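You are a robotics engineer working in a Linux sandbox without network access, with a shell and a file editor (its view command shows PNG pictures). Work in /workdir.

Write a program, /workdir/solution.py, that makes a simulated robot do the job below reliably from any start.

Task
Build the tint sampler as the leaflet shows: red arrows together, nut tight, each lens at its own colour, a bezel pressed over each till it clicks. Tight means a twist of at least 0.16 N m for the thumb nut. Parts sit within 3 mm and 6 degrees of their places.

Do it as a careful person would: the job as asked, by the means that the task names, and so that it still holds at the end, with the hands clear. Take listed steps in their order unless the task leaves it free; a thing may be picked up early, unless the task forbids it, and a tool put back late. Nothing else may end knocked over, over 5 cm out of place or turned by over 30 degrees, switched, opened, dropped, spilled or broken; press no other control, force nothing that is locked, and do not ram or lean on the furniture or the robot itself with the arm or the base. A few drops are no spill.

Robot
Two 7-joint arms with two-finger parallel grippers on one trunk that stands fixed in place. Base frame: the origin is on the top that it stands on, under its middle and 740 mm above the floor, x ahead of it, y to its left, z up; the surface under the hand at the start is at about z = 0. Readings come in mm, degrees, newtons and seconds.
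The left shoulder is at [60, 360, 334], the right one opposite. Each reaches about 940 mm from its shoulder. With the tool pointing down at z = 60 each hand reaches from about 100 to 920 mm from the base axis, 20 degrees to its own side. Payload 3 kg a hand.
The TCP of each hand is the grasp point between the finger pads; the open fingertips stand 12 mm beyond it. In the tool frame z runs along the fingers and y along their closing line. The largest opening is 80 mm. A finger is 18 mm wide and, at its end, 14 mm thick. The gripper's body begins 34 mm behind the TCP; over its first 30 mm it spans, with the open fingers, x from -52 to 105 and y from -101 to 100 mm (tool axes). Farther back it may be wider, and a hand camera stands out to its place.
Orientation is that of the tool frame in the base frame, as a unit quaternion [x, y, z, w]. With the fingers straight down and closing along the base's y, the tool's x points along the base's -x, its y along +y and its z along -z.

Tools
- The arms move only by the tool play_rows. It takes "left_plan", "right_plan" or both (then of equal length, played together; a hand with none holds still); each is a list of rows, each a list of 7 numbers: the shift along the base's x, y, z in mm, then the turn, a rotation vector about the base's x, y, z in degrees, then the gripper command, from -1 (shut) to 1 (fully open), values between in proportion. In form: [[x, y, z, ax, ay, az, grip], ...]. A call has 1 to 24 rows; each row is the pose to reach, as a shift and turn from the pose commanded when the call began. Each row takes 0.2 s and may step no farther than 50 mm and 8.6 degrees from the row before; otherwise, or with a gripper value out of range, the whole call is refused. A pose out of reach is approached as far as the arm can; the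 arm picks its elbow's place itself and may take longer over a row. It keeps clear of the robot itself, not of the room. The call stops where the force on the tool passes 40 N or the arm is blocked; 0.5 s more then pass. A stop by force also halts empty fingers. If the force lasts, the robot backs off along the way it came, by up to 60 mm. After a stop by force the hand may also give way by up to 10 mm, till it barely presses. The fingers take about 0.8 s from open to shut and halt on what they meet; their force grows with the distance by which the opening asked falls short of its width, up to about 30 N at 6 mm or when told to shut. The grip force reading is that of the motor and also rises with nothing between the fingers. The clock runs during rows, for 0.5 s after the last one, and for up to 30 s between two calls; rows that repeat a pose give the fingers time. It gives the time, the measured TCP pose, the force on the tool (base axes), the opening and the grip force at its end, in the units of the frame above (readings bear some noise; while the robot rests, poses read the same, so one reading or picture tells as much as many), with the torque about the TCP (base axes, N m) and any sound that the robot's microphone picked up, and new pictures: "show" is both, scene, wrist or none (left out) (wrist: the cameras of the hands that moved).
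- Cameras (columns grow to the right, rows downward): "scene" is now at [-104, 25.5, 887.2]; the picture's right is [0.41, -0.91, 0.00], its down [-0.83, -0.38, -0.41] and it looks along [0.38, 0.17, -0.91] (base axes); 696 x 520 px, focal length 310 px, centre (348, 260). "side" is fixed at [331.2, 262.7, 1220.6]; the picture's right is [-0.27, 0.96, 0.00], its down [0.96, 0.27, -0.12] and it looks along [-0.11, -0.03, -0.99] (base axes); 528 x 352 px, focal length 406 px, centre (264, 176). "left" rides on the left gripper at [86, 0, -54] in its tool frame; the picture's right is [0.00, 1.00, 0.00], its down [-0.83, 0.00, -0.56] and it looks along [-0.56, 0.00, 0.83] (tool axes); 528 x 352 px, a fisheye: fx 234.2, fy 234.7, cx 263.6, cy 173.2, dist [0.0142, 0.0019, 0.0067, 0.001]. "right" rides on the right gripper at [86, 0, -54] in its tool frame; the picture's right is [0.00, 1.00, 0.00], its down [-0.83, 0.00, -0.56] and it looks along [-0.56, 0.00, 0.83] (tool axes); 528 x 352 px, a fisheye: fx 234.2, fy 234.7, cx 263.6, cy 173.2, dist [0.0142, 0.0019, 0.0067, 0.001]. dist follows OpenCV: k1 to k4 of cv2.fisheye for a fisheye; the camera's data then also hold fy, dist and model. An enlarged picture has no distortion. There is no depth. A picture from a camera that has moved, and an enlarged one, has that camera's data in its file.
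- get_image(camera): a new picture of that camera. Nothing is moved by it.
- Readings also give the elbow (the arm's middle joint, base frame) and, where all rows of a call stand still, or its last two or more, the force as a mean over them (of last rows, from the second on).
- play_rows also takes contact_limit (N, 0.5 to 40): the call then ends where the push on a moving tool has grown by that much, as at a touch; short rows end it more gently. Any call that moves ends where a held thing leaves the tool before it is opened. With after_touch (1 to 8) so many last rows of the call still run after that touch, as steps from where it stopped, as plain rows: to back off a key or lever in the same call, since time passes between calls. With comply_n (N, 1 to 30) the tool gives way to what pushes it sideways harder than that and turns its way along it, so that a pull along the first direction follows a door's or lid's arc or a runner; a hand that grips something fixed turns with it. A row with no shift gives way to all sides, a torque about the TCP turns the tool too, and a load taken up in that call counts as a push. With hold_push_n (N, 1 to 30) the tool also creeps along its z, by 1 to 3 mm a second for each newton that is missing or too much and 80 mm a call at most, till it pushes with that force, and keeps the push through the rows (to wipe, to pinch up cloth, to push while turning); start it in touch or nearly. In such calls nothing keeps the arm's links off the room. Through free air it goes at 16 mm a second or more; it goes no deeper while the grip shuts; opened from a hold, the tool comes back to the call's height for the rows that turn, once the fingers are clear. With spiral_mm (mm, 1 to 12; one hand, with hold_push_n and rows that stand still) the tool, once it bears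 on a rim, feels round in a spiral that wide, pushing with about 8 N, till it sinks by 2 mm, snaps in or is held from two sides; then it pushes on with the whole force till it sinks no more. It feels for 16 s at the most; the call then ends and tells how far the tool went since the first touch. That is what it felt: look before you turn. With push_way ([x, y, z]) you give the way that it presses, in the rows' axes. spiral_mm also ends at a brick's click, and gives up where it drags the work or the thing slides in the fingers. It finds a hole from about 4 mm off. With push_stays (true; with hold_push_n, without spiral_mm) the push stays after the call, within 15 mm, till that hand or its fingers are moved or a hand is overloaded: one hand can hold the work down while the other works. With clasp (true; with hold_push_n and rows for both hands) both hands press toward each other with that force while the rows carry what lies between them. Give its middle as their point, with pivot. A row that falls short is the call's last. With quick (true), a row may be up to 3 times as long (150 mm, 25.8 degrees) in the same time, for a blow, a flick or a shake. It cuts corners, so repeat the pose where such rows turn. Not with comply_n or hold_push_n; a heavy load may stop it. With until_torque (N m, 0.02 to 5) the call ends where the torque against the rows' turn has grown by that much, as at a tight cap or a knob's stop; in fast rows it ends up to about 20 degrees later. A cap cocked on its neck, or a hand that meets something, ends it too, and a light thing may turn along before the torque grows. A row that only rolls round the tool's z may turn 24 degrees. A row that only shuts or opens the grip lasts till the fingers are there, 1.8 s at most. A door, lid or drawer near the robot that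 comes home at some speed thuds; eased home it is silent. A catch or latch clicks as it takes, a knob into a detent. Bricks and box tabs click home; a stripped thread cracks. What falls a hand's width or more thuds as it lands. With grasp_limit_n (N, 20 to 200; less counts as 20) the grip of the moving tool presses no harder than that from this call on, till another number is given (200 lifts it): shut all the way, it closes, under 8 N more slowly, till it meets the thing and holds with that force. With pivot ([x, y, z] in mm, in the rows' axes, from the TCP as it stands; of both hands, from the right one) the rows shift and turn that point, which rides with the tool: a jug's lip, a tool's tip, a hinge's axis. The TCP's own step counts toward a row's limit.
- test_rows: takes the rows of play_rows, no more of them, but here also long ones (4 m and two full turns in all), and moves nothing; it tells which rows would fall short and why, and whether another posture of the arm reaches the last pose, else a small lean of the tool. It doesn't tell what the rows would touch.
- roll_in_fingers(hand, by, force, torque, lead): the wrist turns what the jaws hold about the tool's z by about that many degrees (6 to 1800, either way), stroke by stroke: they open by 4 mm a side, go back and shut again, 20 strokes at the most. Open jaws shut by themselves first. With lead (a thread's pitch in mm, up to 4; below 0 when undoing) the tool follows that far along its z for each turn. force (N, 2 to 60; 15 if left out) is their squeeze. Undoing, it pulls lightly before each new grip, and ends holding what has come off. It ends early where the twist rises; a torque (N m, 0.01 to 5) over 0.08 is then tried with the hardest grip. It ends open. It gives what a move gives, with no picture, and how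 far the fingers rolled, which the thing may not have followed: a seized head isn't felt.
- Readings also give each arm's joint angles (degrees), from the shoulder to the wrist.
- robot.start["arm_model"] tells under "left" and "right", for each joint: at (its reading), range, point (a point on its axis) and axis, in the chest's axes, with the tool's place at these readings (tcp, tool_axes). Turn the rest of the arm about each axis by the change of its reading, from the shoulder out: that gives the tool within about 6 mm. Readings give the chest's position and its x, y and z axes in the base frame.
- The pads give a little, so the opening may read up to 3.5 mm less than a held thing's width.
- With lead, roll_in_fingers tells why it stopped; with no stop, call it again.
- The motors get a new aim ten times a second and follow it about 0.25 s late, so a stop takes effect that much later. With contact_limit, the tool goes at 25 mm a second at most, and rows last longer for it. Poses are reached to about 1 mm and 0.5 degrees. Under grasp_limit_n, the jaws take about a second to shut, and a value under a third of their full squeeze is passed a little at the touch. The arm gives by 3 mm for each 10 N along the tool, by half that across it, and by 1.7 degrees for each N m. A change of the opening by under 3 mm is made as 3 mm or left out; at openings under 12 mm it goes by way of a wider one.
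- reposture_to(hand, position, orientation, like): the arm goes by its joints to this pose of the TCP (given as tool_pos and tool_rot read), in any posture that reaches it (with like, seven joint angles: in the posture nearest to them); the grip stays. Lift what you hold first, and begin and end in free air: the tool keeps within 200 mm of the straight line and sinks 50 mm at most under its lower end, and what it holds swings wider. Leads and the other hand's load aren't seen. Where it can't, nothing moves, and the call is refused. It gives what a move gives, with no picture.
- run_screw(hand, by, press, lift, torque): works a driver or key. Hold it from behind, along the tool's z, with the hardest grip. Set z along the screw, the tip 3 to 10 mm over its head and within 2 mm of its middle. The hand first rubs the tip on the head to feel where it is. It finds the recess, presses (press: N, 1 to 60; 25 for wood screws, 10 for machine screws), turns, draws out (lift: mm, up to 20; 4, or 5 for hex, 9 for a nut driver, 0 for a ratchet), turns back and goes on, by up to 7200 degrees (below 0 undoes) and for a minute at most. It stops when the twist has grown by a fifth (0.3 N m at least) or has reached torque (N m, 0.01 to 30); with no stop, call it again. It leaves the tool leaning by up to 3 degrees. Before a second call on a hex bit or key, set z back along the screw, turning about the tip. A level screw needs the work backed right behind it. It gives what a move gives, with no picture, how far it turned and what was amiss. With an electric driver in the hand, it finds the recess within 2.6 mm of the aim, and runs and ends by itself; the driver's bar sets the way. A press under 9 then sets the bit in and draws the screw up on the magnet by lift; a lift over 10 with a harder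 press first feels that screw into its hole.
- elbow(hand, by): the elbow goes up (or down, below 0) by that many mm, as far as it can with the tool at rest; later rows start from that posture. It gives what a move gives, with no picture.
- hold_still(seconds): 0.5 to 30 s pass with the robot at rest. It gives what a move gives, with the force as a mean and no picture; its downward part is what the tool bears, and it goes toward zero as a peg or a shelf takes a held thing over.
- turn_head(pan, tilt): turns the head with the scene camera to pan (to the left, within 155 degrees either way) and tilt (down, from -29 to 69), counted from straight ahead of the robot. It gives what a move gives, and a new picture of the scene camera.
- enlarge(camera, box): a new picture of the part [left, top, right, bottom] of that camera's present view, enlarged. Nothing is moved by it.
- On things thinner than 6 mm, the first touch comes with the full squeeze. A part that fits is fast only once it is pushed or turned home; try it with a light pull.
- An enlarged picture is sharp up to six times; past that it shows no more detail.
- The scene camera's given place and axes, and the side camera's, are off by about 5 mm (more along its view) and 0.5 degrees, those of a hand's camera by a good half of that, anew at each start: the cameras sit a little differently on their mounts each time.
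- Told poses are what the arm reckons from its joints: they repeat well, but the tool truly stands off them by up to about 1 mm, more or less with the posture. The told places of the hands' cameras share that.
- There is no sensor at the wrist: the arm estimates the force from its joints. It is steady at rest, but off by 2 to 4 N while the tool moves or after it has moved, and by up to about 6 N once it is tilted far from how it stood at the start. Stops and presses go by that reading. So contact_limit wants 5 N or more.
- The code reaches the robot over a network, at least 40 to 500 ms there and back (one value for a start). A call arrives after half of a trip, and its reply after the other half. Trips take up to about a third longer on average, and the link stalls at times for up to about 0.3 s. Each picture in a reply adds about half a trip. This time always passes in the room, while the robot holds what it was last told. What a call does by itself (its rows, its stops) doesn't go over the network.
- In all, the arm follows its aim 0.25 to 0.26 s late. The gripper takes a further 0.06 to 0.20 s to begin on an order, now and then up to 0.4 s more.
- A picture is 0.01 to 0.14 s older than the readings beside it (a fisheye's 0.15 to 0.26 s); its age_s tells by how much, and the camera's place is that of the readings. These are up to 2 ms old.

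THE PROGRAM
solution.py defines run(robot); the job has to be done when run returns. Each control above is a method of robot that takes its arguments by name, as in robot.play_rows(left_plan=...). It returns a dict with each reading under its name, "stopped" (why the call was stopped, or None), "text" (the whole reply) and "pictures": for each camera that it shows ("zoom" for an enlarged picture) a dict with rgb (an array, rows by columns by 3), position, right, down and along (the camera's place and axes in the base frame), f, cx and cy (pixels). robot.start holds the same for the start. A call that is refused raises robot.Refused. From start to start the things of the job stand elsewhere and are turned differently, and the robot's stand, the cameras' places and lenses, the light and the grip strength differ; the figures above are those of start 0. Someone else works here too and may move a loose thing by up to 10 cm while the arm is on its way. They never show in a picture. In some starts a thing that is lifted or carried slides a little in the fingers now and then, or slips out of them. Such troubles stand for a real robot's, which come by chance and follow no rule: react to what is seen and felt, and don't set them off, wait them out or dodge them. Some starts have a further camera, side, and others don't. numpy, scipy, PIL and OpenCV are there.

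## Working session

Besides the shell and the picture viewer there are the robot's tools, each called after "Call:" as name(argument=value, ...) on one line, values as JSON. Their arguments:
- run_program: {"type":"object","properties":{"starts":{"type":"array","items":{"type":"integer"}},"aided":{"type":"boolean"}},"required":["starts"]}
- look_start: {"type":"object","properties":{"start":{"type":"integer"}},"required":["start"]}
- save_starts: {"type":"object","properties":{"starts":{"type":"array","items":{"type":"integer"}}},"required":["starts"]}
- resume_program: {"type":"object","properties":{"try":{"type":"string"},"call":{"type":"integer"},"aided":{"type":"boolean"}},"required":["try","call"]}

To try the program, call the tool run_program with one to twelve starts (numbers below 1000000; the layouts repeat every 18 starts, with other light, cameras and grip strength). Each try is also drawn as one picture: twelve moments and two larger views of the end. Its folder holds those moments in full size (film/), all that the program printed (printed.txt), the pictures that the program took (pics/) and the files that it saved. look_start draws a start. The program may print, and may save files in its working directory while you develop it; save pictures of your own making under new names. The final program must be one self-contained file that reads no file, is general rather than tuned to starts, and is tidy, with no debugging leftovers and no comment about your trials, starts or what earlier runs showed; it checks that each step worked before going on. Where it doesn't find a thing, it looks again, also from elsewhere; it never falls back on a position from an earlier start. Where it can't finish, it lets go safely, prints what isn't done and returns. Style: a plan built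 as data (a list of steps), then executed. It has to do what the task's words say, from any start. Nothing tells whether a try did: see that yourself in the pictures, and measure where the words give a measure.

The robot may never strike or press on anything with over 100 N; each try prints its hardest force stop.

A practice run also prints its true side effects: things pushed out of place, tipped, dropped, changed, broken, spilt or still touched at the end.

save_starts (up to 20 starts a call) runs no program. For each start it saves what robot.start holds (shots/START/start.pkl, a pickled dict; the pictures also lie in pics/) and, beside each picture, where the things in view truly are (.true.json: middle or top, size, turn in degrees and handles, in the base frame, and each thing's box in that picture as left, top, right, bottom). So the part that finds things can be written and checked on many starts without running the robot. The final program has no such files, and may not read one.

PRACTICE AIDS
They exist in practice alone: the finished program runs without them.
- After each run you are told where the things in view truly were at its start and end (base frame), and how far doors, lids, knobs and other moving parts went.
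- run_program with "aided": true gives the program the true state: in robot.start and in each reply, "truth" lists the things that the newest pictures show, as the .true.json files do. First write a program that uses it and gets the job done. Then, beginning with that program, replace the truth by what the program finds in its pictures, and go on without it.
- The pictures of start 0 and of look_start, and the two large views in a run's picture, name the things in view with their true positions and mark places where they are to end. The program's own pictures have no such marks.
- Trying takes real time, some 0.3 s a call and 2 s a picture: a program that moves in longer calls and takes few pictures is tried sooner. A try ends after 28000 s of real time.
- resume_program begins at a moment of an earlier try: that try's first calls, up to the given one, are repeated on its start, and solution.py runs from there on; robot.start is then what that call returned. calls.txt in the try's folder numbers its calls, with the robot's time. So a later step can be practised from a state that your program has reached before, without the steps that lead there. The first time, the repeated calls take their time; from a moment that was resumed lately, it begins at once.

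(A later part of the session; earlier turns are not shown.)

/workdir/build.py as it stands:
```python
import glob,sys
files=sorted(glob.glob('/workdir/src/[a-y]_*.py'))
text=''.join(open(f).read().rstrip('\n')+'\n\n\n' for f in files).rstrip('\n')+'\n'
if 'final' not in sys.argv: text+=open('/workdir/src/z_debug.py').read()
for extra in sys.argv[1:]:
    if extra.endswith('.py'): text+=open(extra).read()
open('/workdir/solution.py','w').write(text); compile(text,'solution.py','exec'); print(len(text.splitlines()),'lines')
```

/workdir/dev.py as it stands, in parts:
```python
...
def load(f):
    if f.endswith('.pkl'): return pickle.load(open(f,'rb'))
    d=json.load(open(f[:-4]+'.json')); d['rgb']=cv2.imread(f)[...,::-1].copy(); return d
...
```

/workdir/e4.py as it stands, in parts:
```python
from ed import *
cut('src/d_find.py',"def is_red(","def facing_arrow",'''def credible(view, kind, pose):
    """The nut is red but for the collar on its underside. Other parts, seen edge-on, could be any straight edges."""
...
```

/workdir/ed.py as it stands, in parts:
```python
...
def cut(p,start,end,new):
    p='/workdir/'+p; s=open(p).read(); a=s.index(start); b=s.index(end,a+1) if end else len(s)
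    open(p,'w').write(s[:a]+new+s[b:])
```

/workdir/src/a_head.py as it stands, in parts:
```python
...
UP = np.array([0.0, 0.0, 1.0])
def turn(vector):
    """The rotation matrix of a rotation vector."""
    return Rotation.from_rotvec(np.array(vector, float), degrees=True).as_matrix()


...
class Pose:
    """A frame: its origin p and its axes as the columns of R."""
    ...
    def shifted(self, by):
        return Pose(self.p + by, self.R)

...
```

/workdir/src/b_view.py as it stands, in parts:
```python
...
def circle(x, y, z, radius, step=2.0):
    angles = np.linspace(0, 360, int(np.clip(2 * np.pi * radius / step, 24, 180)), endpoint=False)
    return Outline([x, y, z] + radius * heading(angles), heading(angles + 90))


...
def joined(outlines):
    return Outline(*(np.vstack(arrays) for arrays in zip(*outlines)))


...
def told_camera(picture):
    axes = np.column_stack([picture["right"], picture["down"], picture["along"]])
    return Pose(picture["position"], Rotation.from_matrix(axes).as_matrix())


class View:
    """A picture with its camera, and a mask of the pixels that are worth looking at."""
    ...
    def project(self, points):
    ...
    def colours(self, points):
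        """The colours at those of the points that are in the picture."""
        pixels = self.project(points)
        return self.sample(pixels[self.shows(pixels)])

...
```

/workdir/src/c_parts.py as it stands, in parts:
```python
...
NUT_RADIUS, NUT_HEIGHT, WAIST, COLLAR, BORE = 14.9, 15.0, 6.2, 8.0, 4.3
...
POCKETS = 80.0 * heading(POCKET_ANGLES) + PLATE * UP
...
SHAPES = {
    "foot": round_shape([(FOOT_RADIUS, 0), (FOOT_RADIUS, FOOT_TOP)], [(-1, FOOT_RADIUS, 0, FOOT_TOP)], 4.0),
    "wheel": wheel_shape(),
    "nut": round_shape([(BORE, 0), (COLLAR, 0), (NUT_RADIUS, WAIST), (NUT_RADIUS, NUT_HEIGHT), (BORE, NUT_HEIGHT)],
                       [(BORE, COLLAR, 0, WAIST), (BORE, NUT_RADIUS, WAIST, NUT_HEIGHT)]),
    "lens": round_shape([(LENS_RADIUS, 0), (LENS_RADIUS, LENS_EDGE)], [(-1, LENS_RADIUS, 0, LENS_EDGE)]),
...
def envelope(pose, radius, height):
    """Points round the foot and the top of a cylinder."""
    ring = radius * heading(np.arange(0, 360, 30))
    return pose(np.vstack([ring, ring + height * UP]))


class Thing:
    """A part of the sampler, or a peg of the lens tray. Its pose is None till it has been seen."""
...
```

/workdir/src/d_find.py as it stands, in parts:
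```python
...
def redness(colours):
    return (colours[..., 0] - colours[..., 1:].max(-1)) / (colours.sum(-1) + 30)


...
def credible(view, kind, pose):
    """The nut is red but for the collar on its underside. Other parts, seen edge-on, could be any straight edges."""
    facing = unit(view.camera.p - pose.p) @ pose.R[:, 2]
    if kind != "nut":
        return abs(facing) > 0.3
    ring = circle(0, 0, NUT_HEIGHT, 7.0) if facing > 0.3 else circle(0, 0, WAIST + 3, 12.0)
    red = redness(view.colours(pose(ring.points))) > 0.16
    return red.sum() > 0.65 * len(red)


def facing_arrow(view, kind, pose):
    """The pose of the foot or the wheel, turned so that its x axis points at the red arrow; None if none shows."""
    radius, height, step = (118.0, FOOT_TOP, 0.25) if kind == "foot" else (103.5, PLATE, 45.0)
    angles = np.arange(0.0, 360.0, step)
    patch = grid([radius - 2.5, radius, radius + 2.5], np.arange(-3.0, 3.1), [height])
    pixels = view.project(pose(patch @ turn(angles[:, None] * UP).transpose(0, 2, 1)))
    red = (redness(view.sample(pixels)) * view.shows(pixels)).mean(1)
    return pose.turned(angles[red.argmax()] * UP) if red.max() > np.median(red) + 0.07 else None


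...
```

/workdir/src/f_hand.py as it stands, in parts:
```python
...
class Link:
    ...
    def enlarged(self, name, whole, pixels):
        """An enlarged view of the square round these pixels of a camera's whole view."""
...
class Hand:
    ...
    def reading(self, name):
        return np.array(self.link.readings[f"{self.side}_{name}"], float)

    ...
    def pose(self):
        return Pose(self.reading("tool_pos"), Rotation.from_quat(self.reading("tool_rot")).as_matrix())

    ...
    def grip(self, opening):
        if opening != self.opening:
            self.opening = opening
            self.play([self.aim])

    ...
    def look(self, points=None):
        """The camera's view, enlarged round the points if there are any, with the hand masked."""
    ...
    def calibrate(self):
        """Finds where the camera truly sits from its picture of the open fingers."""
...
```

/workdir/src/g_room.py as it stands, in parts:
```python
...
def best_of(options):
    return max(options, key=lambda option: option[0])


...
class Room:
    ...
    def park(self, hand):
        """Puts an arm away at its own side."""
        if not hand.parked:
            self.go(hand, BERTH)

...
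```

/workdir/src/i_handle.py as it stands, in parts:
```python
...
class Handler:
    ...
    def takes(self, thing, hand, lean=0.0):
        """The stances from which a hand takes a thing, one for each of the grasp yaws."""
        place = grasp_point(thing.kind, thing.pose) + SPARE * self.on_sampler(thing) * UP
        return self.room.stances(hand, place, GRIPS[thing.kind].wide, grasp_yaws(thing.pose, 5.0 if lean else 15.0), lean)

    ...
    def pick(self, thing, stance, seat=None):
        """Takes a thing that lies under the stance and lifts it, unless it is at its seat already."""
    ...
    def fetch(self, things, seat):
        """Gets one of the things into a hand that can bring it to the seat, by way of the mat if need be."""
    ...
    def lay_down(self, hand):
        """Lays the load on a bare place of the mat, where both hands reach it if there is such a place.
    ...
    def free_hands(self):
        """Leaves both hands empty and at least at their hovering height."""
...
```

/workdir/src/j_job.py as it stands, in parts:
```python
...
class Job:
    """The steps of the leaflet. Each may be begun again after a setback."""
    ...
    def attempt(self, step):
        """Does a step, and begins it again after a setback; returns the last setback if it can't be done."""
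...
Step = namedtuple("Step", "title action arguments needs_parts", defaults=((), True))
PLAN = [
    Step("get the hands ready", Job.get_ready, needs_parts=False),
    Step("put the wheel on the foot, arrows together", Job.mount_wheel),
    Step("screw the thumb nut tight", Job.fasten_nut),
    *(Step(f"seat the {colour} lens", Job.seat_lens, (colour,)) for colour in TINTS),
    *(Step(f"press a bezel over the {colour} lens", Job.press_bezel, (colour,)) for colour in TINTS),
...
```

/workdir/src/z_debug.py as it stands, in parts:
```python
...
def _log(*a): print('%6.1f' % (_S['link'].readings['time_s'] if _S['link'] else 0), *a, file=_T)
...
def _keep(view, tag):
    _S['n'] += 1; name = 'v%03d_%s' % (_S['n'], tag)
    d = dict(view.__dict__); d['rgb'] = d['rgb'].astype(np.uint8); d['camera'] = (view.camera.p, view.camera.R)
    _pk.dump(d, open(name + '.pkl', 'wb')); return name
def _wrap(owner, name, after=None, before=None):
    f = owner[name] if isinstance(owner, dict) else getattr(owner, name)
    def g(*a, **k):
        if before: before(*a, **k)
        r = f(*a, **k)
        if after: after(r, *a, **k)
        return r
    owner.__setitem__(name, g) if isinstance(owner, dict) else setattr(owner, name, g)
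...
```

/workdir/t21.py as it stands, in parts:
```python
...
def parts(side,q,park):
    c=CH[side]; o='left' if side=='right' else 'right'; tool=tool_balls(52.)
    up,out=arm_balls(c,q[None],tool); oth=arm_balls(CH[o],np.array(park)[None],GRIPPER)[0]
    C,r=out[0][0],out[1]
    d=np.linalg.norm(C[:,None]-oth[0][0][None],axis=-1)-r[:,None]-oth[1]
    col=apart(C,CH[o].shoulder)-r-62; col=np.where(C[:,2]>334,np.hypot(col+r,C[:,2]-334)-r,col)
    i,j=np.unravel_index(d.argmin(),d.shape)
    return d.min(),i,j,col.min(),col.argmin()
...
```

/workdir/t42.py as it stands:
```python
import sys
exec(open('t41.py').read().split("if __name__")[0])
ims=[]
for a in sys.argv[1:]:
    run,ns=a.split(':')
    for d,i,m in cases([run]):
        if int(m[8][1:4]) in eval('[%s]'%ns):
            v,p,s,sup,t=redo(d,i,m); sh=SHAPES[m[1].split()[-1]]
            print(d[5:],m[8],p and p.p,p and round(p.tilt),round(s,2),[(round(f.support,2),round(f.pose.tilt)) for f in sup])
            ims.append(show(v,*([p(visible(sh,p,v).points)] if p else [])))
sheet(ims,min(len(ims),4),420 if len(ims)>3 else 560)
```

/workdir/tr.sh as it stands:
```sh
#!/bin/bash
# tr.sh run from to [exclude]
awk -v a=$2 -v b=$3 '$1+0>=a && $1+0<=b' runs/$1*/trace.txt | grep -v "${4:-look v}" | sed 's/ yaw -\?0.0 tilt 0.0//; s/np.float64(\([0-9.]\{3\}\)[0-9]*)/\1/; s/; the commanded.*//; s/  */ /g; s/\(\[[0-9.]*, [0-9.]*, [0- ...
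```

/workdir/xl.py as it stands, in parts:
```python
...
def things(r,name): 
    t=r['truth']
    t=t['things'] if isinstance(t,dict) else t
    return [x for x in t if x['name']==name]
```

View /workdir/v/a.png

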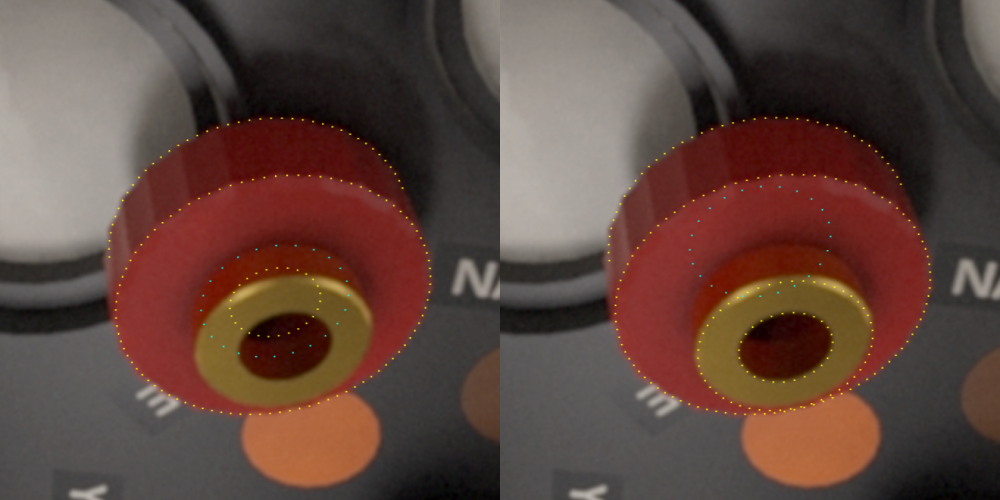

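```bash
cd /workdir && python - <<'E'
from ed import *
cut('src/d_find.py',"    ring = circle(0, 0, NUT_HEIGHT, 7.0)","def facing_arrow",'''    rings = joined(circle(0, 0, NUT_HEIGHT - 2, radius) for radius in (7.0, 9.5, 12.0))
    red = redness(view.colours(pose(rings.points))) > 0.16
    return red.sum() > (0.88 if facing > 0.3 else 0.5) * len(red)


''')
E
python t42.py 042_start1017:9,11 042_start1024:7,9,15 | cut -c1-70; cat t35.py; cat x4.py | head -40
```

```text
042_start1017 v009_nut [ 491.69 -117.79   14.45] 179 0.88 [(0.88, 179)
042_start1017 v011_nut [ 448.62 -196.89   14.78] 179 0.85 [(0.85, 179)
042_start1024 v007_nut [415.95 180.83  25.96] 0 0.88 [(0.88, 0), (0.88
042_start1024 v009_nut [349.41 125.05  43.81] 170 0.79 [(0.64, 55), (0
042_start1024 v015_nut [349.52 127.    43.96] 170 0.94 [(0.58, 61), (0
exec(open('xcommon.py').read())
from lay import layout
import types,multiprocessing as mp
BZ=json.load(open('bezels.json'))
ORDER=['grey','brown','orange','yellow','green','blue','purple','pink']
def true_lenses(start):
    best=[]
    for f in glob.glob(f'/workdir/shots/{start%18}/pics/*.true.json'):
        l=[t['centre'] for t in json.load(open(f))['things'] if 'disc' in t['name']]
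        if len(l)>len(best): best=l
    return dict(zip(ORDER,best)) if len(best)==8 else None
def one(run):
    start=int(run.split('start')[1]); L=layout(start); L['bezel']=np.array(BZ[str(start%18)])
    R=[]
    for f in sorted(glob.glob(run+'/pics/*.png')):
        n=int(os.path.basename(f)[:3]); kind=os.path.basename(f)[4:-4]
        if n==0: continue
        d=load(f); v=View(d,told_camera(d))
        if kind=='scene' and R: break
        if not R and kind!='scene': continue
        if v.camera.p[2]<300: break
        if kind!='zoom': R.append([v])
        else: R[-1].append(v)
    room=types.SimpleNamespace(things=[],leaflet=find_leaflet(R[0][0]).pose); s=Stock(None,room); s.overview=R[0][0]; used=[0]
    def rounds():
        for k,(whole,*zooms) in enumerate(R):
            used[0]+=1
            def enlarge(points):
                return min(zooms,key=lambda z:np.abs(z.project(points).clip(-300,900).mean(0)-z.size/2).sum())
            if zooms: yield s.views(whole,enlarge),k==0
    s.rounds=rounds; last={}
    o=s.likeliest; s.likeliest=lambda x:last.setdefault('a',[]).append(o(x)) or last['a'][-1]
    try: s.survey()
    except Setback as e: return f'{run[5:]} {e}'
    T=true_lenses(start); out=f'{run[5:]} rounds {used[0]}/{len(R)}'
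    err=lambda t:apart(T[t.colour],t.pose.p) if t.kind=='lens' and T else apart(L[t.kind],t.pose.p).min() if t.kind in L else -1
    w=max(s.parts,key=err); B=np.array([b.pose.p for b in s.bezels])
    m=sorted((round(float(s.merit(t,f))-.05,2),t.name) for t,f in last['a'][-1].items())[:2]
    return out+f' worst {w.name} {err(w):.0f} bezels {max(apart(B,b).min() for b in L["bezel"]):.0f} {"" if T else "noT"} {m}'
runs=[r for r in sorted(glob.glob('runs/0*')) if r>='runs/036' and r[:8] not in('runs/039','runs/040')]
if len(sys.argv)>1: runs=[r for r in sorted(glob.glob('runs/0*')) if any(a in r for a in sys.argv[1:])]
with mp.Pool(2) as P:
    for r in P.imap(one,runs): print(r,flush=True)
import json,re
def run(robot):
    job=Job(robot); room=job.room; job.get_ready()
    p=robot.start['pictures']['scene']; room.leaflet=find_leaflet(View(p,told_camera(p))).pose
    hand=job.hands[1]; hand.grip(65.); S=hand.chain.shoulder*[1,1,0]
    room.things=[Thing('peg',pose=level([x,y,0])) for x in(180,250) for y in(-460,-540,-600,-675)]
    out=open('probe.jsonl','w',buffering=1); first=True
    for b in (-135,-120,-105,-90,-70,-45,-15,15,45,75,100,120):
      for lean in (20,15):
        for off in (-45,-30,-15,0,15,30,45):
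            yaw=b+180+off; P=S+185*heading(b)
            Q=hand.chain.solve(P+90*UP,yaw,np.array([150,-150,135,-135]),1.,lean); sl=hand.chain.slack(Q)-1e-2*np.nan_to_num(np.abs(Q-hand.posture).max(1)); q=Q[sl.argmax()]
            if sl.max()<0: continue
            try: room.go(hand,q)
            except Setback as e: print(b,lean,off,e); continue
            d=(-75*heading(b)).tolist()
            t=job.link('test_rows',right_plan=[[0,0,-75.7,0,0,0,.6],[d[0],d[1],-75.7,0,0,0,.6]])['text'][:400]
            out.write(json.dumps(dict(b=b,lean=lean,off=off,q=hand.posture.tolist(),p=hand.pose.p.tolist(),R=hand.pose.R.tolist(),t=t))+'\n')
```

```bash
cd /workdir && cat xres.py; ls runs | grep 042; for s in 1017 1024 1010 1015 1013 1011; do echo "-- $s"; ls runs/042_start$s/ | grep '^s[0-9]' | tr '\n' ' '; echo; done; W=150 ./tr.sh 042_start1017 0 330 "look v\|travel\|screw\|round"
```

```text
def resumed_job(robot, start, wheel=None):
    import pickle
    s=pickle.load(open(f'/workdir/shots/{start%18}/start.pkl','rb'))
    class R:
        def __getattr__(self,n): return getattr(robot,n)
    r=R(); r.start=s; job=Job(r); job.link('hold_still',seconds=.5)
    for h in job.hands: h.aim=h.pose; h.opening=round(h.width); h.lens=robot.get_image(camera=h.side)['pictures'][h.side]
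    job.room.leaflet=find_leaflet(View(s['pictures']['scene'],told_camera(s['pictures']['scene']))).pose
    st=job.stock
    if wheel is not None:
        st.wheel.pose=wheel; st.foot.pose=wheel.shifted(-22*UP); st.nut.pose=wheel.shifted(24*UP)
        st.fit(st.wheel,Pose([0,0,0])); st.fit(st.foot,Pose(-FOOT_TOP*UP)); st.fit(st.nut,Pose(24*UP))
        job.pockets={c:Pose(POCKETS[k]) for k,c in enumerate('grey brown orange yellow green blue purple pink'.split())}
    for h in job.hands: job.room.park(h)
    for h in job.hands: h.grip(80.); h.calibrate()
    return job
042_start1010
042_start1011
042_start1013
042_start1015
042_start1017
042_start1024
-- 1017
s083.pkl s100.pkl s136.pkl s165.pkl s192.pkl s205.pkl s212.pkl s245.pkl s254.pkl s268.pkl s275.pkl s309.pkl 
-- 1024
s054.pkl s085.pkl s107.pkl s128.pkl s134.pkl s159.pkl s164.pkl s187.pkl s210.pkl s215.pkl s237.pkl 
-- 1010
s1056.pkl s1125.pkl s1194.pkl s1263.pkl s1332.pkl s1401.pkl s1469.pkl s263.pkl s336.pkl s432.pkl s619.pkl s701.pkl s729.pkl s763.pkl s782.pkl s851.pkl s920.pkl s988.pkl 
-- 1015
s1002.pkl s1071.pkl s1139.pkl s1219.pkl s1286.pkl s1352.pkl s1418.pkl s1484.pkl s1550.pkl s1616.pkl s1682.pkl s1748.pkl s329.pkl s427.pkl s467.pkl s517.pkl s544.pkl s578.pkl s609.pkl s670.pkl s740.pkl s885.pkl 
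-- 1013
s062.pkl s1022.pkl s1097.pkl s1153.pkl s1177.pkl s1252.pkl s208.pkl s276.pkl s313.pkl s412.pkl s670.pkl s699.pkl s717.pkl s749.pkl s795.pkl s881.pkl s921.pkl 
-- 1011
s166.pkl s230.pkl s301.pkl s374.pkl s443.pkl s513.pkl s582.pkl s650.pkl s721.pkl s803.pkl s871.pkl 
 0.0 == STEP get the hands ready call 0
 12.9 calibrate True [ 82.17 -2.49 -51.23]
 12.9 calibrate True [ 84.08 0.67 -53.29]
 12.9 == STEP put the wheel on the foot, arrows together call 8
 59.4 survey [('foot', 292.0, -266.0), ('wheel', 286.0, 75.0), ('nut', 483.0, -99.0), ('bezel', 432.0, -581.0), ('bezel', 516.0, -669.0), ('bezel', 48
 76.1 sight foot [ 290.38 -270.98 0.28] yaw 179.8 tilt 0.0 was [ 292.3 -266.05 -0.34] [1.0] v001_foot
 84.1 sight wheel [285.64 72.47 0.54] yaw -3.3 tilt 0.1 was [286.15 75.07 0.4 ] [0.77, 0.77, 0.76] v002_wheel
 91.7 REFUSED reposture_to was refused: it found no way there; nothing moved call 56
 94.9 REFUSED reposture_to was refused: it found no way there; nothing moved call 57
 100.0 hold [-0.72 0.17 20.18] tilt 0.6 sup 0.82 w 33.1
 108.5 rock (27, -0.5) 0.84 xy [-0.55 0.48] F [-4.1 0.5 1. ] w 33.1
 110.9 sight wheel [ 290.59 -271.13 22.58] yaw -179.8 tilt 0.2 was [ 289.93 -270.6 23.12] [0.77, 0.77, 0.77] v004_wheel
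 110.9 FIT wheel [0. 0. 0.] tilt 0.2
 110.9 FIT foot [ 0.25 -0.21 -0.3 ] tilt 0.0
 119.8 sight nut [ 481.9 -105.46 -0.99] was [482.87 -99.42 0. ] [0.86, 0.84, 0.39..] v005_nut
 127.8 REFUSED reposture_to was refused: it found no way there; nothing moved call 75
 131.1 REFUSED reposture_to was refused: it found no way there; nothing moved call 76
 138.2 hold [-0.84 0.17 15.02] tilt 0.8 sup 0.76 w 28.5
 138.2 wheel [ 290.37 -271.18 23.2 ] yaw -179.8 tilt 0.0 sup 0.70
 144.1 ! call 83 play_rows stopped in row 16 (right hand): the force on the tool changed by as much as was asked
 144.1 rock (6, -1.5) 3.47 xy [0.02 0.13] F [-0.6 -1.6 0.4] w 28.1
 144.1 SETBACK the nut did not go onto the stud call 83
 147.5 REFUSED reposture_to was refused: it found no way there; nothing moved call 85
 147.5 REFUSED reposture_to was refused: it found no way there; nothing moved call 85
 157.4 ! call 90 play_rows stopped in row 7 (right hand): the force on the tool changed by as much as was asked
 162.2 sight nut [ 439.46 -160.65 -0.71] was [ 439.73 -159.43 0. ] [0.88, 0.88, 0.71..] v007_nut
 170.6 REFUSED reposture_to was refused: it found no way there; nothing moved call 99
 172.5 ! call 100 reposture_to stopped (right hand): the held thing left the tool
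 172.5 SETBACK the right arm did not reach its posture: stopped (right hand): the held thing left the tool
 172.5 LEG right [27.0, 10.0, 1.0, 151.0, -1.0, 20.0, -16.0] [-10.0, 11.0, 39.0, 151.0, 77.0, -4.0, -81.0] nut
 172.5 LEG right [27.0, 10.0, 1.0, 151.0, -1.0, 20.0, -16.0] [-47.0, 12.0, 78.0, 151.0, 155.0, -28.0, -146.0] nut
 178.7 sight foot [ 287.53 -268.55 -0.08] yaw -179.6 tilt 0.0 was [ 290.37 -271.18 1.2 ] [1.0] v008_foot
 178.7 wheel [ 288.37 -268.81 22.86] yaw -180.0 tilt 0.0 sup 0.85
 178.7 inspect [('foot', 2.0, 288.0, -269.0, 1.0), ('lens', 0.62, 286.0, -270.0, 30.0)]
 203.0 survey [('nut', 487.0, -117.0), ('bezel', 430.0, -586.0), ('bezel', 516.0, -676.0), ('bezel', 485.0, -503.0), ('bezel', 47.0, -704.0), ('bezel'
 216.9 sight nut [ 490.12 -117.92 -4.44] yaw -0.0 tilt 1.4 was [ 487.33 -116.56 0. ] [0.78, 0.42, 0.32..] v009_nut
 230.9 DROP nut [ 410. -221. 129.] from sampler 131
 231.9 ! call 134 play_rows None thud
 234.9 SETBACK dropped on purpose call 136
 240.5 sight foot [ 292.85 -270.15 0.03] yaw -180.0 tilt 0.0 was [ 288.37 -268.81 0.86] [1.0] v010_foot
 240.5 wheel [ 293.09 -270.2 22.98] yaw 180.0 tilt 0.0 sup 0.87
 240.5 inspect [('foot', 2.0, 293.0, -270.0, 1.0), ('lens', 0.6, 295.0, -268.0, 30.0)]
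 262.5 survey [('nut', 449.0, -196.0), ('bezel', 433.0, -588.0), ('bezel', 518.0, -677.0), ('bezel', 488.0, -505.0), ('bezel', 47.0, -704.0), ('bezel'
 276.0 sight nut [ 447.64 -197.16 -4.17] was [ 448.6 -196.28 0. ] [0.83, 0.68, 0.28..] v011_nut
 281.7 ! call 165 play_rows stopped in row 7 (right hand): the force on the tool changed by as much as was asked
 281.7 SETBACK the fingers met something beside the nut call 165
 285.2 sight nut [ 447.68 -196.69 -4.43] was [ 447.64 -197.16 -4.17] [0.81, 0.69, 0.41..] v012_nut
 293.6 REFUSED reposture_to was refused: it found no way there; nothing moved call 172
 297.8 REFUSED reposture_to was refused: it found no way there; nothing moved call 173
 297.8 REFUSED reposture_to was refused: it found no way there; nothing moved call 173
 306.5 hold [-0.57 0.18 17.34] tilt 0.7 sup 0.67 w 28.9
 306.5 wheel [ 289.31 -270.3 23.13] yaw -179.8 tilt 0.0 sup 0.69
 313.2 rock (6, -1.5) -1.67 xy [0.51 0.22] F [-1.7 -0.3 -0.2] w 28.9
 313.2 FIT nut [-158.66 -72.98 -60.05] tilt 0.0
```

```bash
cd /workdir && cat > x6.py <<'E'


# ---- resume from a dumped state, and do the next steps
def restored(robot):
    import glob,pickle
    for f in sorted(glob.glob('/workdir/runs/0[4-9]*/s[0-9]*.pkl')):
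        d=pickle.load(open(f,'rb')); r=d['readings']
        if abs(r['time_s']-robot.start['time_s'])<1.5 and np.abs(np.subtract(r['left_tool_pos'],robot.start['left_tool_pos'])).max()+np.abs(np.subtract(r['right_tool_pos'],robot.start['right_tool_pos'])).max()<3: break
    else: raise SystemExit('no state')
    start=int(f.split('start')[1].split('/')[0].split('_')[0]); print(f)
    s=pickle.load(open(f'/workdir/shots/{start%18}/start.pkl','rb'))
    class R:
        def __getattr__(self,n): return getattr(robot,n)
    r=R(); r.start=s; job=Job(r); _S['job']=job; job.link('hold_still',seconds=.5); st=job.stock
    for h in job.hands: h.aim=h.pose; h.opening=round(h.width) if h.reading('grip_force')<10 and h.width>5 else 0; h.lens=robot.get_image(camera=h.side)['pictures'][h.side]
    job.room.things+=[Thing('peg') for _ in d['things'][len(job.room.things):]]
    for t,(k,c,p,seat) in zip(job.room.things,d['things']): t.pose=p and Pose(*p); t.seat=seat and Pose(*seat)
    job.room.leaflet=Pose(*d['leaflet']); st.bare=d['bare']; st.in_doubt=True
    for h,l in zip(job.hands,d['loads']):
        if l: h.load,h.hold=job.room.things[l[0]],Pose(l[1],l[2])
    job.pockets={c:Pose(POCKETS[k]) for k,c in enumerate('grey brown orange yellow green blue purple pink'.split())}
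    job.home=st.foot.pose.yaw; job.handler.free_hands()
    for h in job.hands: job.room.park(h)
    for h in job.hands: h.grip(80.); h.calibrate()
    nxt=1 if not st.wheel.seat else 2 if not st.nut.seat else 3+sum(bool(t.seat) for t in st.parts[3:])
    return job,nxt
def run(robot):
    job,nxt=restored(robot)
    for step in PLAN[nxt:nxt+STEPS]:
        if job.attempt(step): return print('FAILED')
    print('ok')
STEPS=1
E
python build.py x6.py; grep -n "SETBACK\|DROP" runs/042_start1024/trace.txt | head -5 | cut -c1-120;  for s in 1010 1015 1013; do echo $s; grep  "SETBACK\|DROP\|STEP" runs/042_start$s/trace.txt | cut -c1-110 | grep -B12 -m1 "$( [ $s = 1010 ] && echo 'call 782' || ([ $s = 1015 ] && echo 'call 885' || echo 'call 749'))" | tail -9; done
```

```text
1961 lines
21: 101.4   DROP nut [417. 186. 118.] from sampler 77
22: 106.0    SETBACK dropped on purpose call 54
31: 157.6   DROP nut [342. 166. 102.] from sampler 16
32: 162.3    SETBACK dropped on purpose call 85
42: 206.9    SETBACK the fingers met something beside the nut call 107
1010
 984.9    SETBACK dropped on purpose call 619
1038.5 == STEP press a bezel over the purple lens call 657
1070.0 == STEP press a bezel over the blue lens call 677
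1108.6   DROP bezel [371. 255.  90.] from sampler 80
1112.5    SETBACK dropped on purpose call 701
1151.2    SETBACK the bezel did not click call 729
1196.8 == STEP press a bezel over the green lens call 757
1212.2    SETBACK the bezel is not where it was call 763
1237.1    SETBACK the bezel is not where it was call 782
1015
1045.7   DROP bezel [370.  42. 103.] from sampler 131
1050.1    SETBACK dropped on purpose call 609
1146.5    SETBACK the right arm did not reach its posture: stopped (right hand): the held thing left the tool;
1250.6   DROP bezel [294. 205. 118.] from sampler 105
1255.0    SETBACK dropped on purpose call 740
1431.7 == STEP press a bezel over the orange lens call 845
1468.3 == STEP press a bezel over the brown lens call 867
1500.7   DROP bezel [361.  97.  90.] from sampler 80
1505.3    SETBACK dropped on purpose call 885
1013
1012.7 == STEP press a bezel over the orange lens call 617
1052.8 == STEP press a bezel over the brown lens call 642
1079.9 == STEP press a bezel over the grey lens call 659
1095.6   DROP bezel [293. 118.  91.] from sampler 78
1099.7    SETBACK dropped on purpose call 670
1137.7    SETBACK the bezel did not click call 699
1159.9   DROP bezel [305. 124.  96.] from sampler 67
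1163.9    SETBACK dropped on purpose call 717
1217.2    SETBACK the bezel is not where it was call 749
```

Call:
resume_program(try="042_start1017", call=100)

```text
start 1017: the program crashed; ended at 173 s after 0 calls; force stops 0; side effects: ts knob is still touched; picture: runs/043_start1017/film.png
truly, at the start (base frame, mm): sampler foot middle [290.0, -270.0, 29.0], turned -90.0 degrees; lens wheel middle [286.0, 71.0, 12.0], turned 87.0 degrees; tinted lens disc middle [253.0, -534.0, 23.0], turned -92.0 degrees; tinted lens disc middle [186.0, -600.0, 23.0], turned -83.0 degrees; tinted lens disc middle [250.0, -675.0, 23.0], turned -90.0 degrees; tinted lens disc middle [174.0, -458.0, 23.0], turned -91.0 degrees; tinted lens disc middle [180.0, -675.0, 23.0], turned -90.0 degrees; tinted lens disc middle [250.0, -605.0, 23.0], turned -90.0 degrees; tinted lens disc middle [184.0, -541.0, 23.0], turned -87.0 degrees; tinted lens disc middle [245.0, -465.0, 23.0], turned -97.0 degrees; thumb nut middle [482.0, -105.0, 8.0], turned 17.0 degrees; bezel ring middle [-1.0, -491.0, 5.0], turned -45.0 degrees; bezel ring middle [487.0, -507.0, 5.0], turned 173.0 degrees; bezel ring middle [42.0, -707.0, 5.0], turned 94.0 degrees; bezel ring middle [327.0, -476.0, 5.0], turned -61.0 degrees; bezel ring middle [411.0, -476.0, 5.0], turned -93.0 degrees
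truly, at the end (base frame, mm): sampler foot middle [291.0, -271.0, 29.0], turned -90.0 degrees; lens wheel middle [291.0, -271.0, 34.0], turned -90.0 degrees; tinted lens disc middle [253.0, -534.0, 23.0], turned -92.0 degrees; tinted lens disc middle [186.0, -600.0, 23.0], turned -83.0 degrees; tinted lens disc middle [250.0, -675.0, 23.0], turned -90.0 degrees; tinted lens disc middle [174.0, -458.0, 23.0], turned -91.0 degrees; tinted lens disc middle [180.0, -675.0, 23.0], turned -90.0 degrees; tinted lens disc middle [250.0, -605.0, 23.0], turned -90.0 degrees; tinted lens disc middle [184.0, -541.0, 23.0], turned -87.0 degrees; tinted lens disc middle [245.0, -465.0, 23.0], turned -97.0 degrees; thumb nut middle [479.0, -216.0, 105.0], turned 47.0 degrees; bezel ring middle [-1.0, -491.0, 5.0], turned -45.0 degrees; bezel ring middle [487.0, -507.0, 5.0], turned 173.0 degrees; bezel ring middle [42.0, -707.0, 5.0], turned 94.0 degrees; bezel ring middle [327.0, -476.0, 5.0], turned -61.0 degrees; bezel ring middle [411.0, -476.0, 5.0], turned -93.0 degrees
no state
```

```bash
cd /workdir; ls runs | tail -3; sed -n 97,103p runs/042_start1017/calls.txt | cut -c1-200; cat runs/043_start1017/printed.txt | tail -5; python - <<'E'
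import pickle
d=pickle.load(open('/workdir/runs/042_start1017/s100.pkl','rb'))['readings']
print({k:d[k] for k in ('time_s','left_tool_pos','right_tool_pos','right_width')})
E
```

```text
042_start1017
042_start1024
043_start1017
97 167.8 s play_rows
98 169.4 s play_rows
99 170.6 s play_rows
100 172.5 s reposture_to
101 173.6 s play_rows
102 177.2 s reposture_to
103 178.7 s play_rows
no state
{'time_s': 172.5, 'left_tool_pos': [54.2, 966.9, 332.9], 'right_tool_pos': [470.6, -162.7, 104.8], 'right_width': 0.0}
```

```bash
cd /workdir && cat > x7.py <<'E'


# ---- practice: flip parts on purpose, then let the normal code right them
_wrap(Handler,'let_go',before=lambda s,h: h.load and _log('  letgo',h.load.name,'tcp',h.pose.p.round(1),'lean',h.lean,'tilt %.0f'%(h.pose@h.hold).tilt,'F',h.reading('wrist_force')))
def flip(job,thing):
    H=job.handler
    st=best_of([t for h in job.hands for t in H.takes(thing,h,20)]); H.pick(thing,st); h=st.hand
    if thing.kind=='lens': _keep(h.look(envelope(h.pose@h.hold,25,6)),'lensheld')
    h.hold=h.hold@Pose(SHAPES[thing.kind].height*UP,turn([180,0,0]))
    if thing.kind=='lens':
        o=h.lower
        def lower(*a,**k):
            pic=job.link('get_image',camera='scene')['pictures']['scene']; w=View(pic,told_camera(pic).shifted(job.stock.drift))
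            _keep(job.link.enlarged('scene',w,w.project(envelope(h.pose@h.hold,25,6))),'lenshead'); return o(*a,**k)
        h.lower=lower
    try: H.lay_down(h)
    finally: h.__dict__.pop('lower',None)
def right(job,thing):
    h,_=job.handler.fetch([thing],job.stock.foot.pose.shifted(60*UP)); _log('  UPRIGHT',thing.name)
    if thing.kind=='lens': _keep(h.look(envelope(h.pose@h.hold,25,6)),'lensheld')
def run(robot):
    job=Job(robot); job.attempt(PLAN[0]); job.attempt(Step('survey',lambda j:None)); st=job.stock
    B=sorted(st.bezels,key=lambda b:-best_of([t for h in job.hands for t in job.handler.takes(b,h,20)]).merit)
    for thing in [st.nut,B[0],st.nut,B[1],B[2],st.nut,st.lenses['green']]:
        job.attempt(Step('flip '+thing.name,flip,(thing,))); job.attempt(Step('right '+thing.name,right,(thing,)))
    job.attempt(PLAN[-1])
E
python build.py x7.py
```

```text
1955 lines
```

Call:
run_program(starts=[1009,1013,1023])

```text
start 1009: the program ran to its end; ended at 636 s after 335 calls; force stops 0; side effects: none; picture: runs/044_start1009/film.png
truly, at the start (base frame, mm): sampler foot middle [383.0, 177.0, 29.0], turned -90.0 degrees; lens wheel middle [375.0, 586.0, 12.0], turned 61.0 degrees; tinted lens disc middle [300.0, -85.0, 23.0], turned -90.0 degrees; tinted lens disc middle [230.0, -155.0, 23.0], turned -90.0 degrees; tinted lens disc middle [300.0, -225.0, 23.0], turned -90.0 degrees; tinted lens disc middle [230.0, -15.0, 23.0], turned -90.0 degrees; tinted lens disc middle [228.0, -230.0, 23.0], turned -81.0 degrees; tinted lens disc middle [300.0, -155.0, 23.0], turned -90.0 degrees; tinted lens disc middle [237.0, -90.0, 23.0], turned -95.0 degrees; tinted lens disc middle [300.0, -15.0, 23.0], turned -90.0 degrees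; thumb nut middle [423.0, 365.0, 8.0], turned -12.0 degrees; bezel ring middle [449.0, 6.0, 5.0], turned -89.0 degrees; bezel ring middle [168.0, 59.0, 5.0], turned -162.0 degrees; bezel ring middle [634.0, -235.0, 5.0], turned -143.0 degrees; bezel ring middle [93.0, -97.0, 5.0], turned -17.0 degrees; bezel ring middle [482.0, -117.0, 5.0], turned 136.0 degrees
truly, at the end (base frame, mm): sampler foot middle [383.0, 177.0, 29.0], turned -90.0 degrees; lens wheel middle [375.0, 586.0, 12.0], turned 61.0 degrees; tinted lens disc middle [300.0, -85.0, 23.0], turned -90.0 degrees; tinted lens disc middle [230.0, -155.0, 23.0], turned -90.0 degrees; tinted lens disc middle [300.0, -225.0, 23.0], turned -90.0 degrees; tinted lens disc middle [230.0, -15.0, 23.0], turned -90.0 degrees; tinted lens disc middle [519.0, -200.0, 3.0], turned 170.0 degrees; tinted lens disc middle [300.0, -155.0, 23.0], turned -90.0 degrees; tinted lens disc middle [237.0, -90.0, 23.0], turned -95.0 degrees; tinted lens disc middle [300.0, -15.0, 23.0], turned -90.0 degrees; thumb nut middle [360.0, 360.0, 8.0], turned -150.0 degrees; bezel ring middle [449.0, 6.0, 5.0], turned -89.0 degrees; bezel ring middle [168.0, 59.0, 5.0], turned -162.0 degrees; bezel ring middle [602.0, -171.0, 5.0], turned -165.0 degrees; bezel ring middle [93.0, -97.0, 5.0], turned -17.0 degrees; bezel ring middle [482.0, -117.0, 5.0], turned 136.0 degrees
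right nut: the nut has to be taken another way
right bezel: the bezel has to be taken another way
right nut: the nut has to be taken another way
right bezel: the bezel has to be taken another way
right bezel: the bezel has to be taken another way
right nut: the nut has to be taken another way

start 1013: the program ran to its end; ended at 3314 s after 1399 calls; force stops 1, the hardest at 78 N; side effects: none; picture: runs/044_start1013/film.png
truly, at the start (base frame, mm): sampler foot middle [362.0, 161.0, 29.0], turned -93.0 degrees; lens wheel middle [317.0, 513.0, 12.0], turned -170.0 degrees; tinted lens disc middle [294.0, -83.0, 23.0], turned -96.0 degrees; tinted lens disc middle [231.0, -158.0, 23.0], turned -95.0 degrees; tinted lens disc middle [296.0, -220.0, 23.0], turned -89.0 degrees; tinted lens disc middle [230.0, -15.0, 23.0], turned -90.0 degrees; tinted lens disc middle [225.0, -229.0, 23.0], turned -90.0 degrees; tinted lens disc middle [300.0, -155.0, 23.0], turned -90.0 degrees; tinted lens disc middle [230.0, -85.0, 23.0], turned -90.0 degrees; tinted lens disc middle [296.0, -18.0, 23.0], turned -89.0 degrees; thumb nut middle [415.0, 344.0, 8.0], turned -40.0 degrees; bezel ring middle [123.0, -99.0, 5.0], turned -69.0 degrees; bezel ring middle [116.0, 167.0, 5.0], turned -168.0 degrees; bezel ring middle [370.0, -44.0, 5.0], turned -175.0 degrees; bezel ring middle [577.0, -223.0, 5.0], turned -63.0 degrees; bezel ring middle [450.0, -38.0, 5.0], turned 171.0 degrees
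truly, at the end (base frame, mm): sampler foot middle [362.0, 161.0, 29.0], turned -93.0 degrees; lens wheel middle [317.0, 513.0, 12.0], turned -170.0 degrees; tinted lens disc middle [294.0, -83.0, 23.0], turned -96.0 degrees; tinted lens disc middle [231.0, -158.0, 23.0], turned -95.0 degrees; tinted lens disc middle [296.0, -220.0, 23.0], turned -89.0 degrees; tinted lens disc middle [230.0, -15.0, 23.0], turned -90.0 degrees; tinted lens disc middle [403.0, -201.0, 3.0], turned 92.0 degrees; tinted lens disc middle [300.0, -155.0, 23.0], turned -90.0 degrees; tinted lens disc middle [230.0, -85.0, 23.0], turned -90.0 degrees; tinted lens disc middle [296.0, -18.0, 23.0], turned -89.0 degrees; thumb nut middle [113.0, 68.0, 15.0], turned -28.0 degrees; bezel ring middle [123.0, -99.0, 5.0], turned -69.0 degrees; bezel ring middle [116.0, 167.0, 5.0], turned -168.0 degrees; bezel ring middle [370.0, -44.0, 5.0], turned -175.0 degrees; bezel ring middle [604.0, -412.0, 5.0], turned 34.0 degrees; bezel ring middle [450.0, -38.0, 5.0], turned 171.0 degrees
here
right nut: the right hand has no room there
right nut: the right hand has no room there
right nut: the right hand has no room there
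right nut: the right hand has no room there
right nut: the right hand has no room there
right nut: the right hand has no room there
right nut: the right hand has no room there
right nut: the right hand has no room there
right nut: the right hand has no room there
right nut: the right hand has no room there
right nut: the right hand has no room there
right nut: the right hand has no room there
right bezel: the bezel has to be taken another way
right bezel: the bezel has to be taken another way
right bezel: the bezel is not where it was
right bezel: the bezel has to be taken another way
right bezel: the bezel has to be taken another way
flip nut: the left hand has no room there
flip nut: the left hand has no room there
flip nut: the left hand has no room there
flip nut: the left hand has no room there
flip nut: the left hand has no room there
flip nut: the left hand has no room there
flip nut: the left hand has no room there
flip nut: the left hand has no room there
flip nut: the left hand has no room there
flip nut: the left hand has no room there
flip nut: the left hand has no room there
flip nut: the left hand has no room there
flip nut: the left hand has no room there
flip nut: the left hand has no room there
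flip nut: the left hand has no room there
flip nut: the left hand has no room there
flip nut: the left hand has no room there
flip nut: the left hand has no room there
flip nut: the left hand has no room there
flip nut: the left hand has no room there
right nut: the right hand has no room there
right nut: the right hand has no room there
right nut: the right hand has no room there
right nut: the right hand has no room there
right nut: the right hand has no room there
right nut: the right hand has no room there
right nut: the right hand has no room there
right nut: the right hand has no room there
right nut: the right hand has no room there
right nut: the right hand has no room there
right nut: the right hand has no room there
right nut: the right hand has no room there
right nut: the right hand has no room there
right nut: the right hand has no room there
right nut: the right hand has no room there
right nut: the right hand has no room there
right nut: the right hand has no room there
right nut: the right hand has no room there
right nut: the right hand has no room there
right nut: the right hand has no room there

start 1023: the program ran to its end; ended at 646 s after 344 calls; force stops 1, the hardest at 52 N; side effects: none; picture: runs/044_start1023/film.png
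truly, at the start (base frame, mm): sampler foot middle [297.0, 261.0, 29.0], turned -93.0 degrees; lens wheel middle [353.0, 638.0, 12.0], turned 158.0 degrees; tinted lens disc middle [304.0, 17.0, 23.0], turned -85.0 degrees; tinted lens disc middle [233.0, -52.0, 23.0], turned -86.0 degrees; tinted lens disc middle [300.0, -125.0, 23.0], turned -90.0 degrees; tinted lens disc middle [230.0, 85.0, 23.0], turned -90.0 degrees; tinted lens disc middle [230.0, -125.0, 23.0], turned -90.0 degrees; tinted lens disc middle [293.0, -60.0, 23.0], turned -84.0 degrees; tinted lens disc middle [237.0, 10.0, 23.0], turned -98.0 degrees; tinted lens disc middle [297.0, 90.0, 23.0], turned -88.0 degrees; thumb nut middle [469.0, 359.0, 8.0], turned 132.0 degrees; bezel ring middle [417.0, 64.0, 5.0], turned -43.0 degrees; bezel ring middle [454.0, -207.0, 5.0], turned -151.0 degrees; bezel ring middle [314.0, -244.0, 5.0], turned -1.0 degrees; bezel ring middle [476.0, -45.0, 5.0], turned -166.0 degrees; bezel ring middle [592.0, -79.0, 5.0], turned -136.0 degrees
truly, at the end (base frame, mm): sampler foot middle [297.0, 261.0, 29.0], turned -93.0 degrees; lens wheel middle [353.0, 638.0, 12.0], turned 158.0 degrees; tinted lens disc middle [304.0, 17.0, 23.0], turned -85.0 degrees; tinted lens disc middle [233.0, -52.0, 23.0], turned -86.0 degrees; tinted lens disc middle [300.0, -124.0, 23.0], turned -90.0 degrees; tinted lens disc middle [230.0, 85.0, 23.0], turned -90.0 degrees; tinted lens disc middle [433.0, -125.0, 3.0], turned -93.0 degrees; tinted lens disc middle [293.0, -60.0, 23.0], turned -84.0 degrees; tinted lens disc middle [237.0, 10.0, 23.0], turned -98.0 degrees; tinted lens disc middle [297.0, 90.0, 23.0], turned -88.0 degrees; thumb nut middle [639.0,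 -159.0, 8.0], turned 178.0 degrees; bezel ring middle [417.0, 64.0, 5.0], turned -43.0 degrees; bezel ring middle [519.0, -280.0, 5.0], turned 107.0 degrees; bezel ring middle [403.0, -330.0, 5.0], turned 100.0 degrees; bezel ring middle [550.0, -164.0, 5.0], turned -177.0 degrees; bezel ring middle [592.0, -79.0, 5.0], turned -136.0 degrees
right nut: the nut has to be taken another way
right bezel: the bezel has to be taken another way
flip bezel: reposture_to was refused: it found no way there; nothing moved
flip bezel: the bezel has to be taken another way
right bezel: the bezel has to be taken another way
right bezel: the bezel has to be taken another way
right nut: the nut has to be taken another way
```

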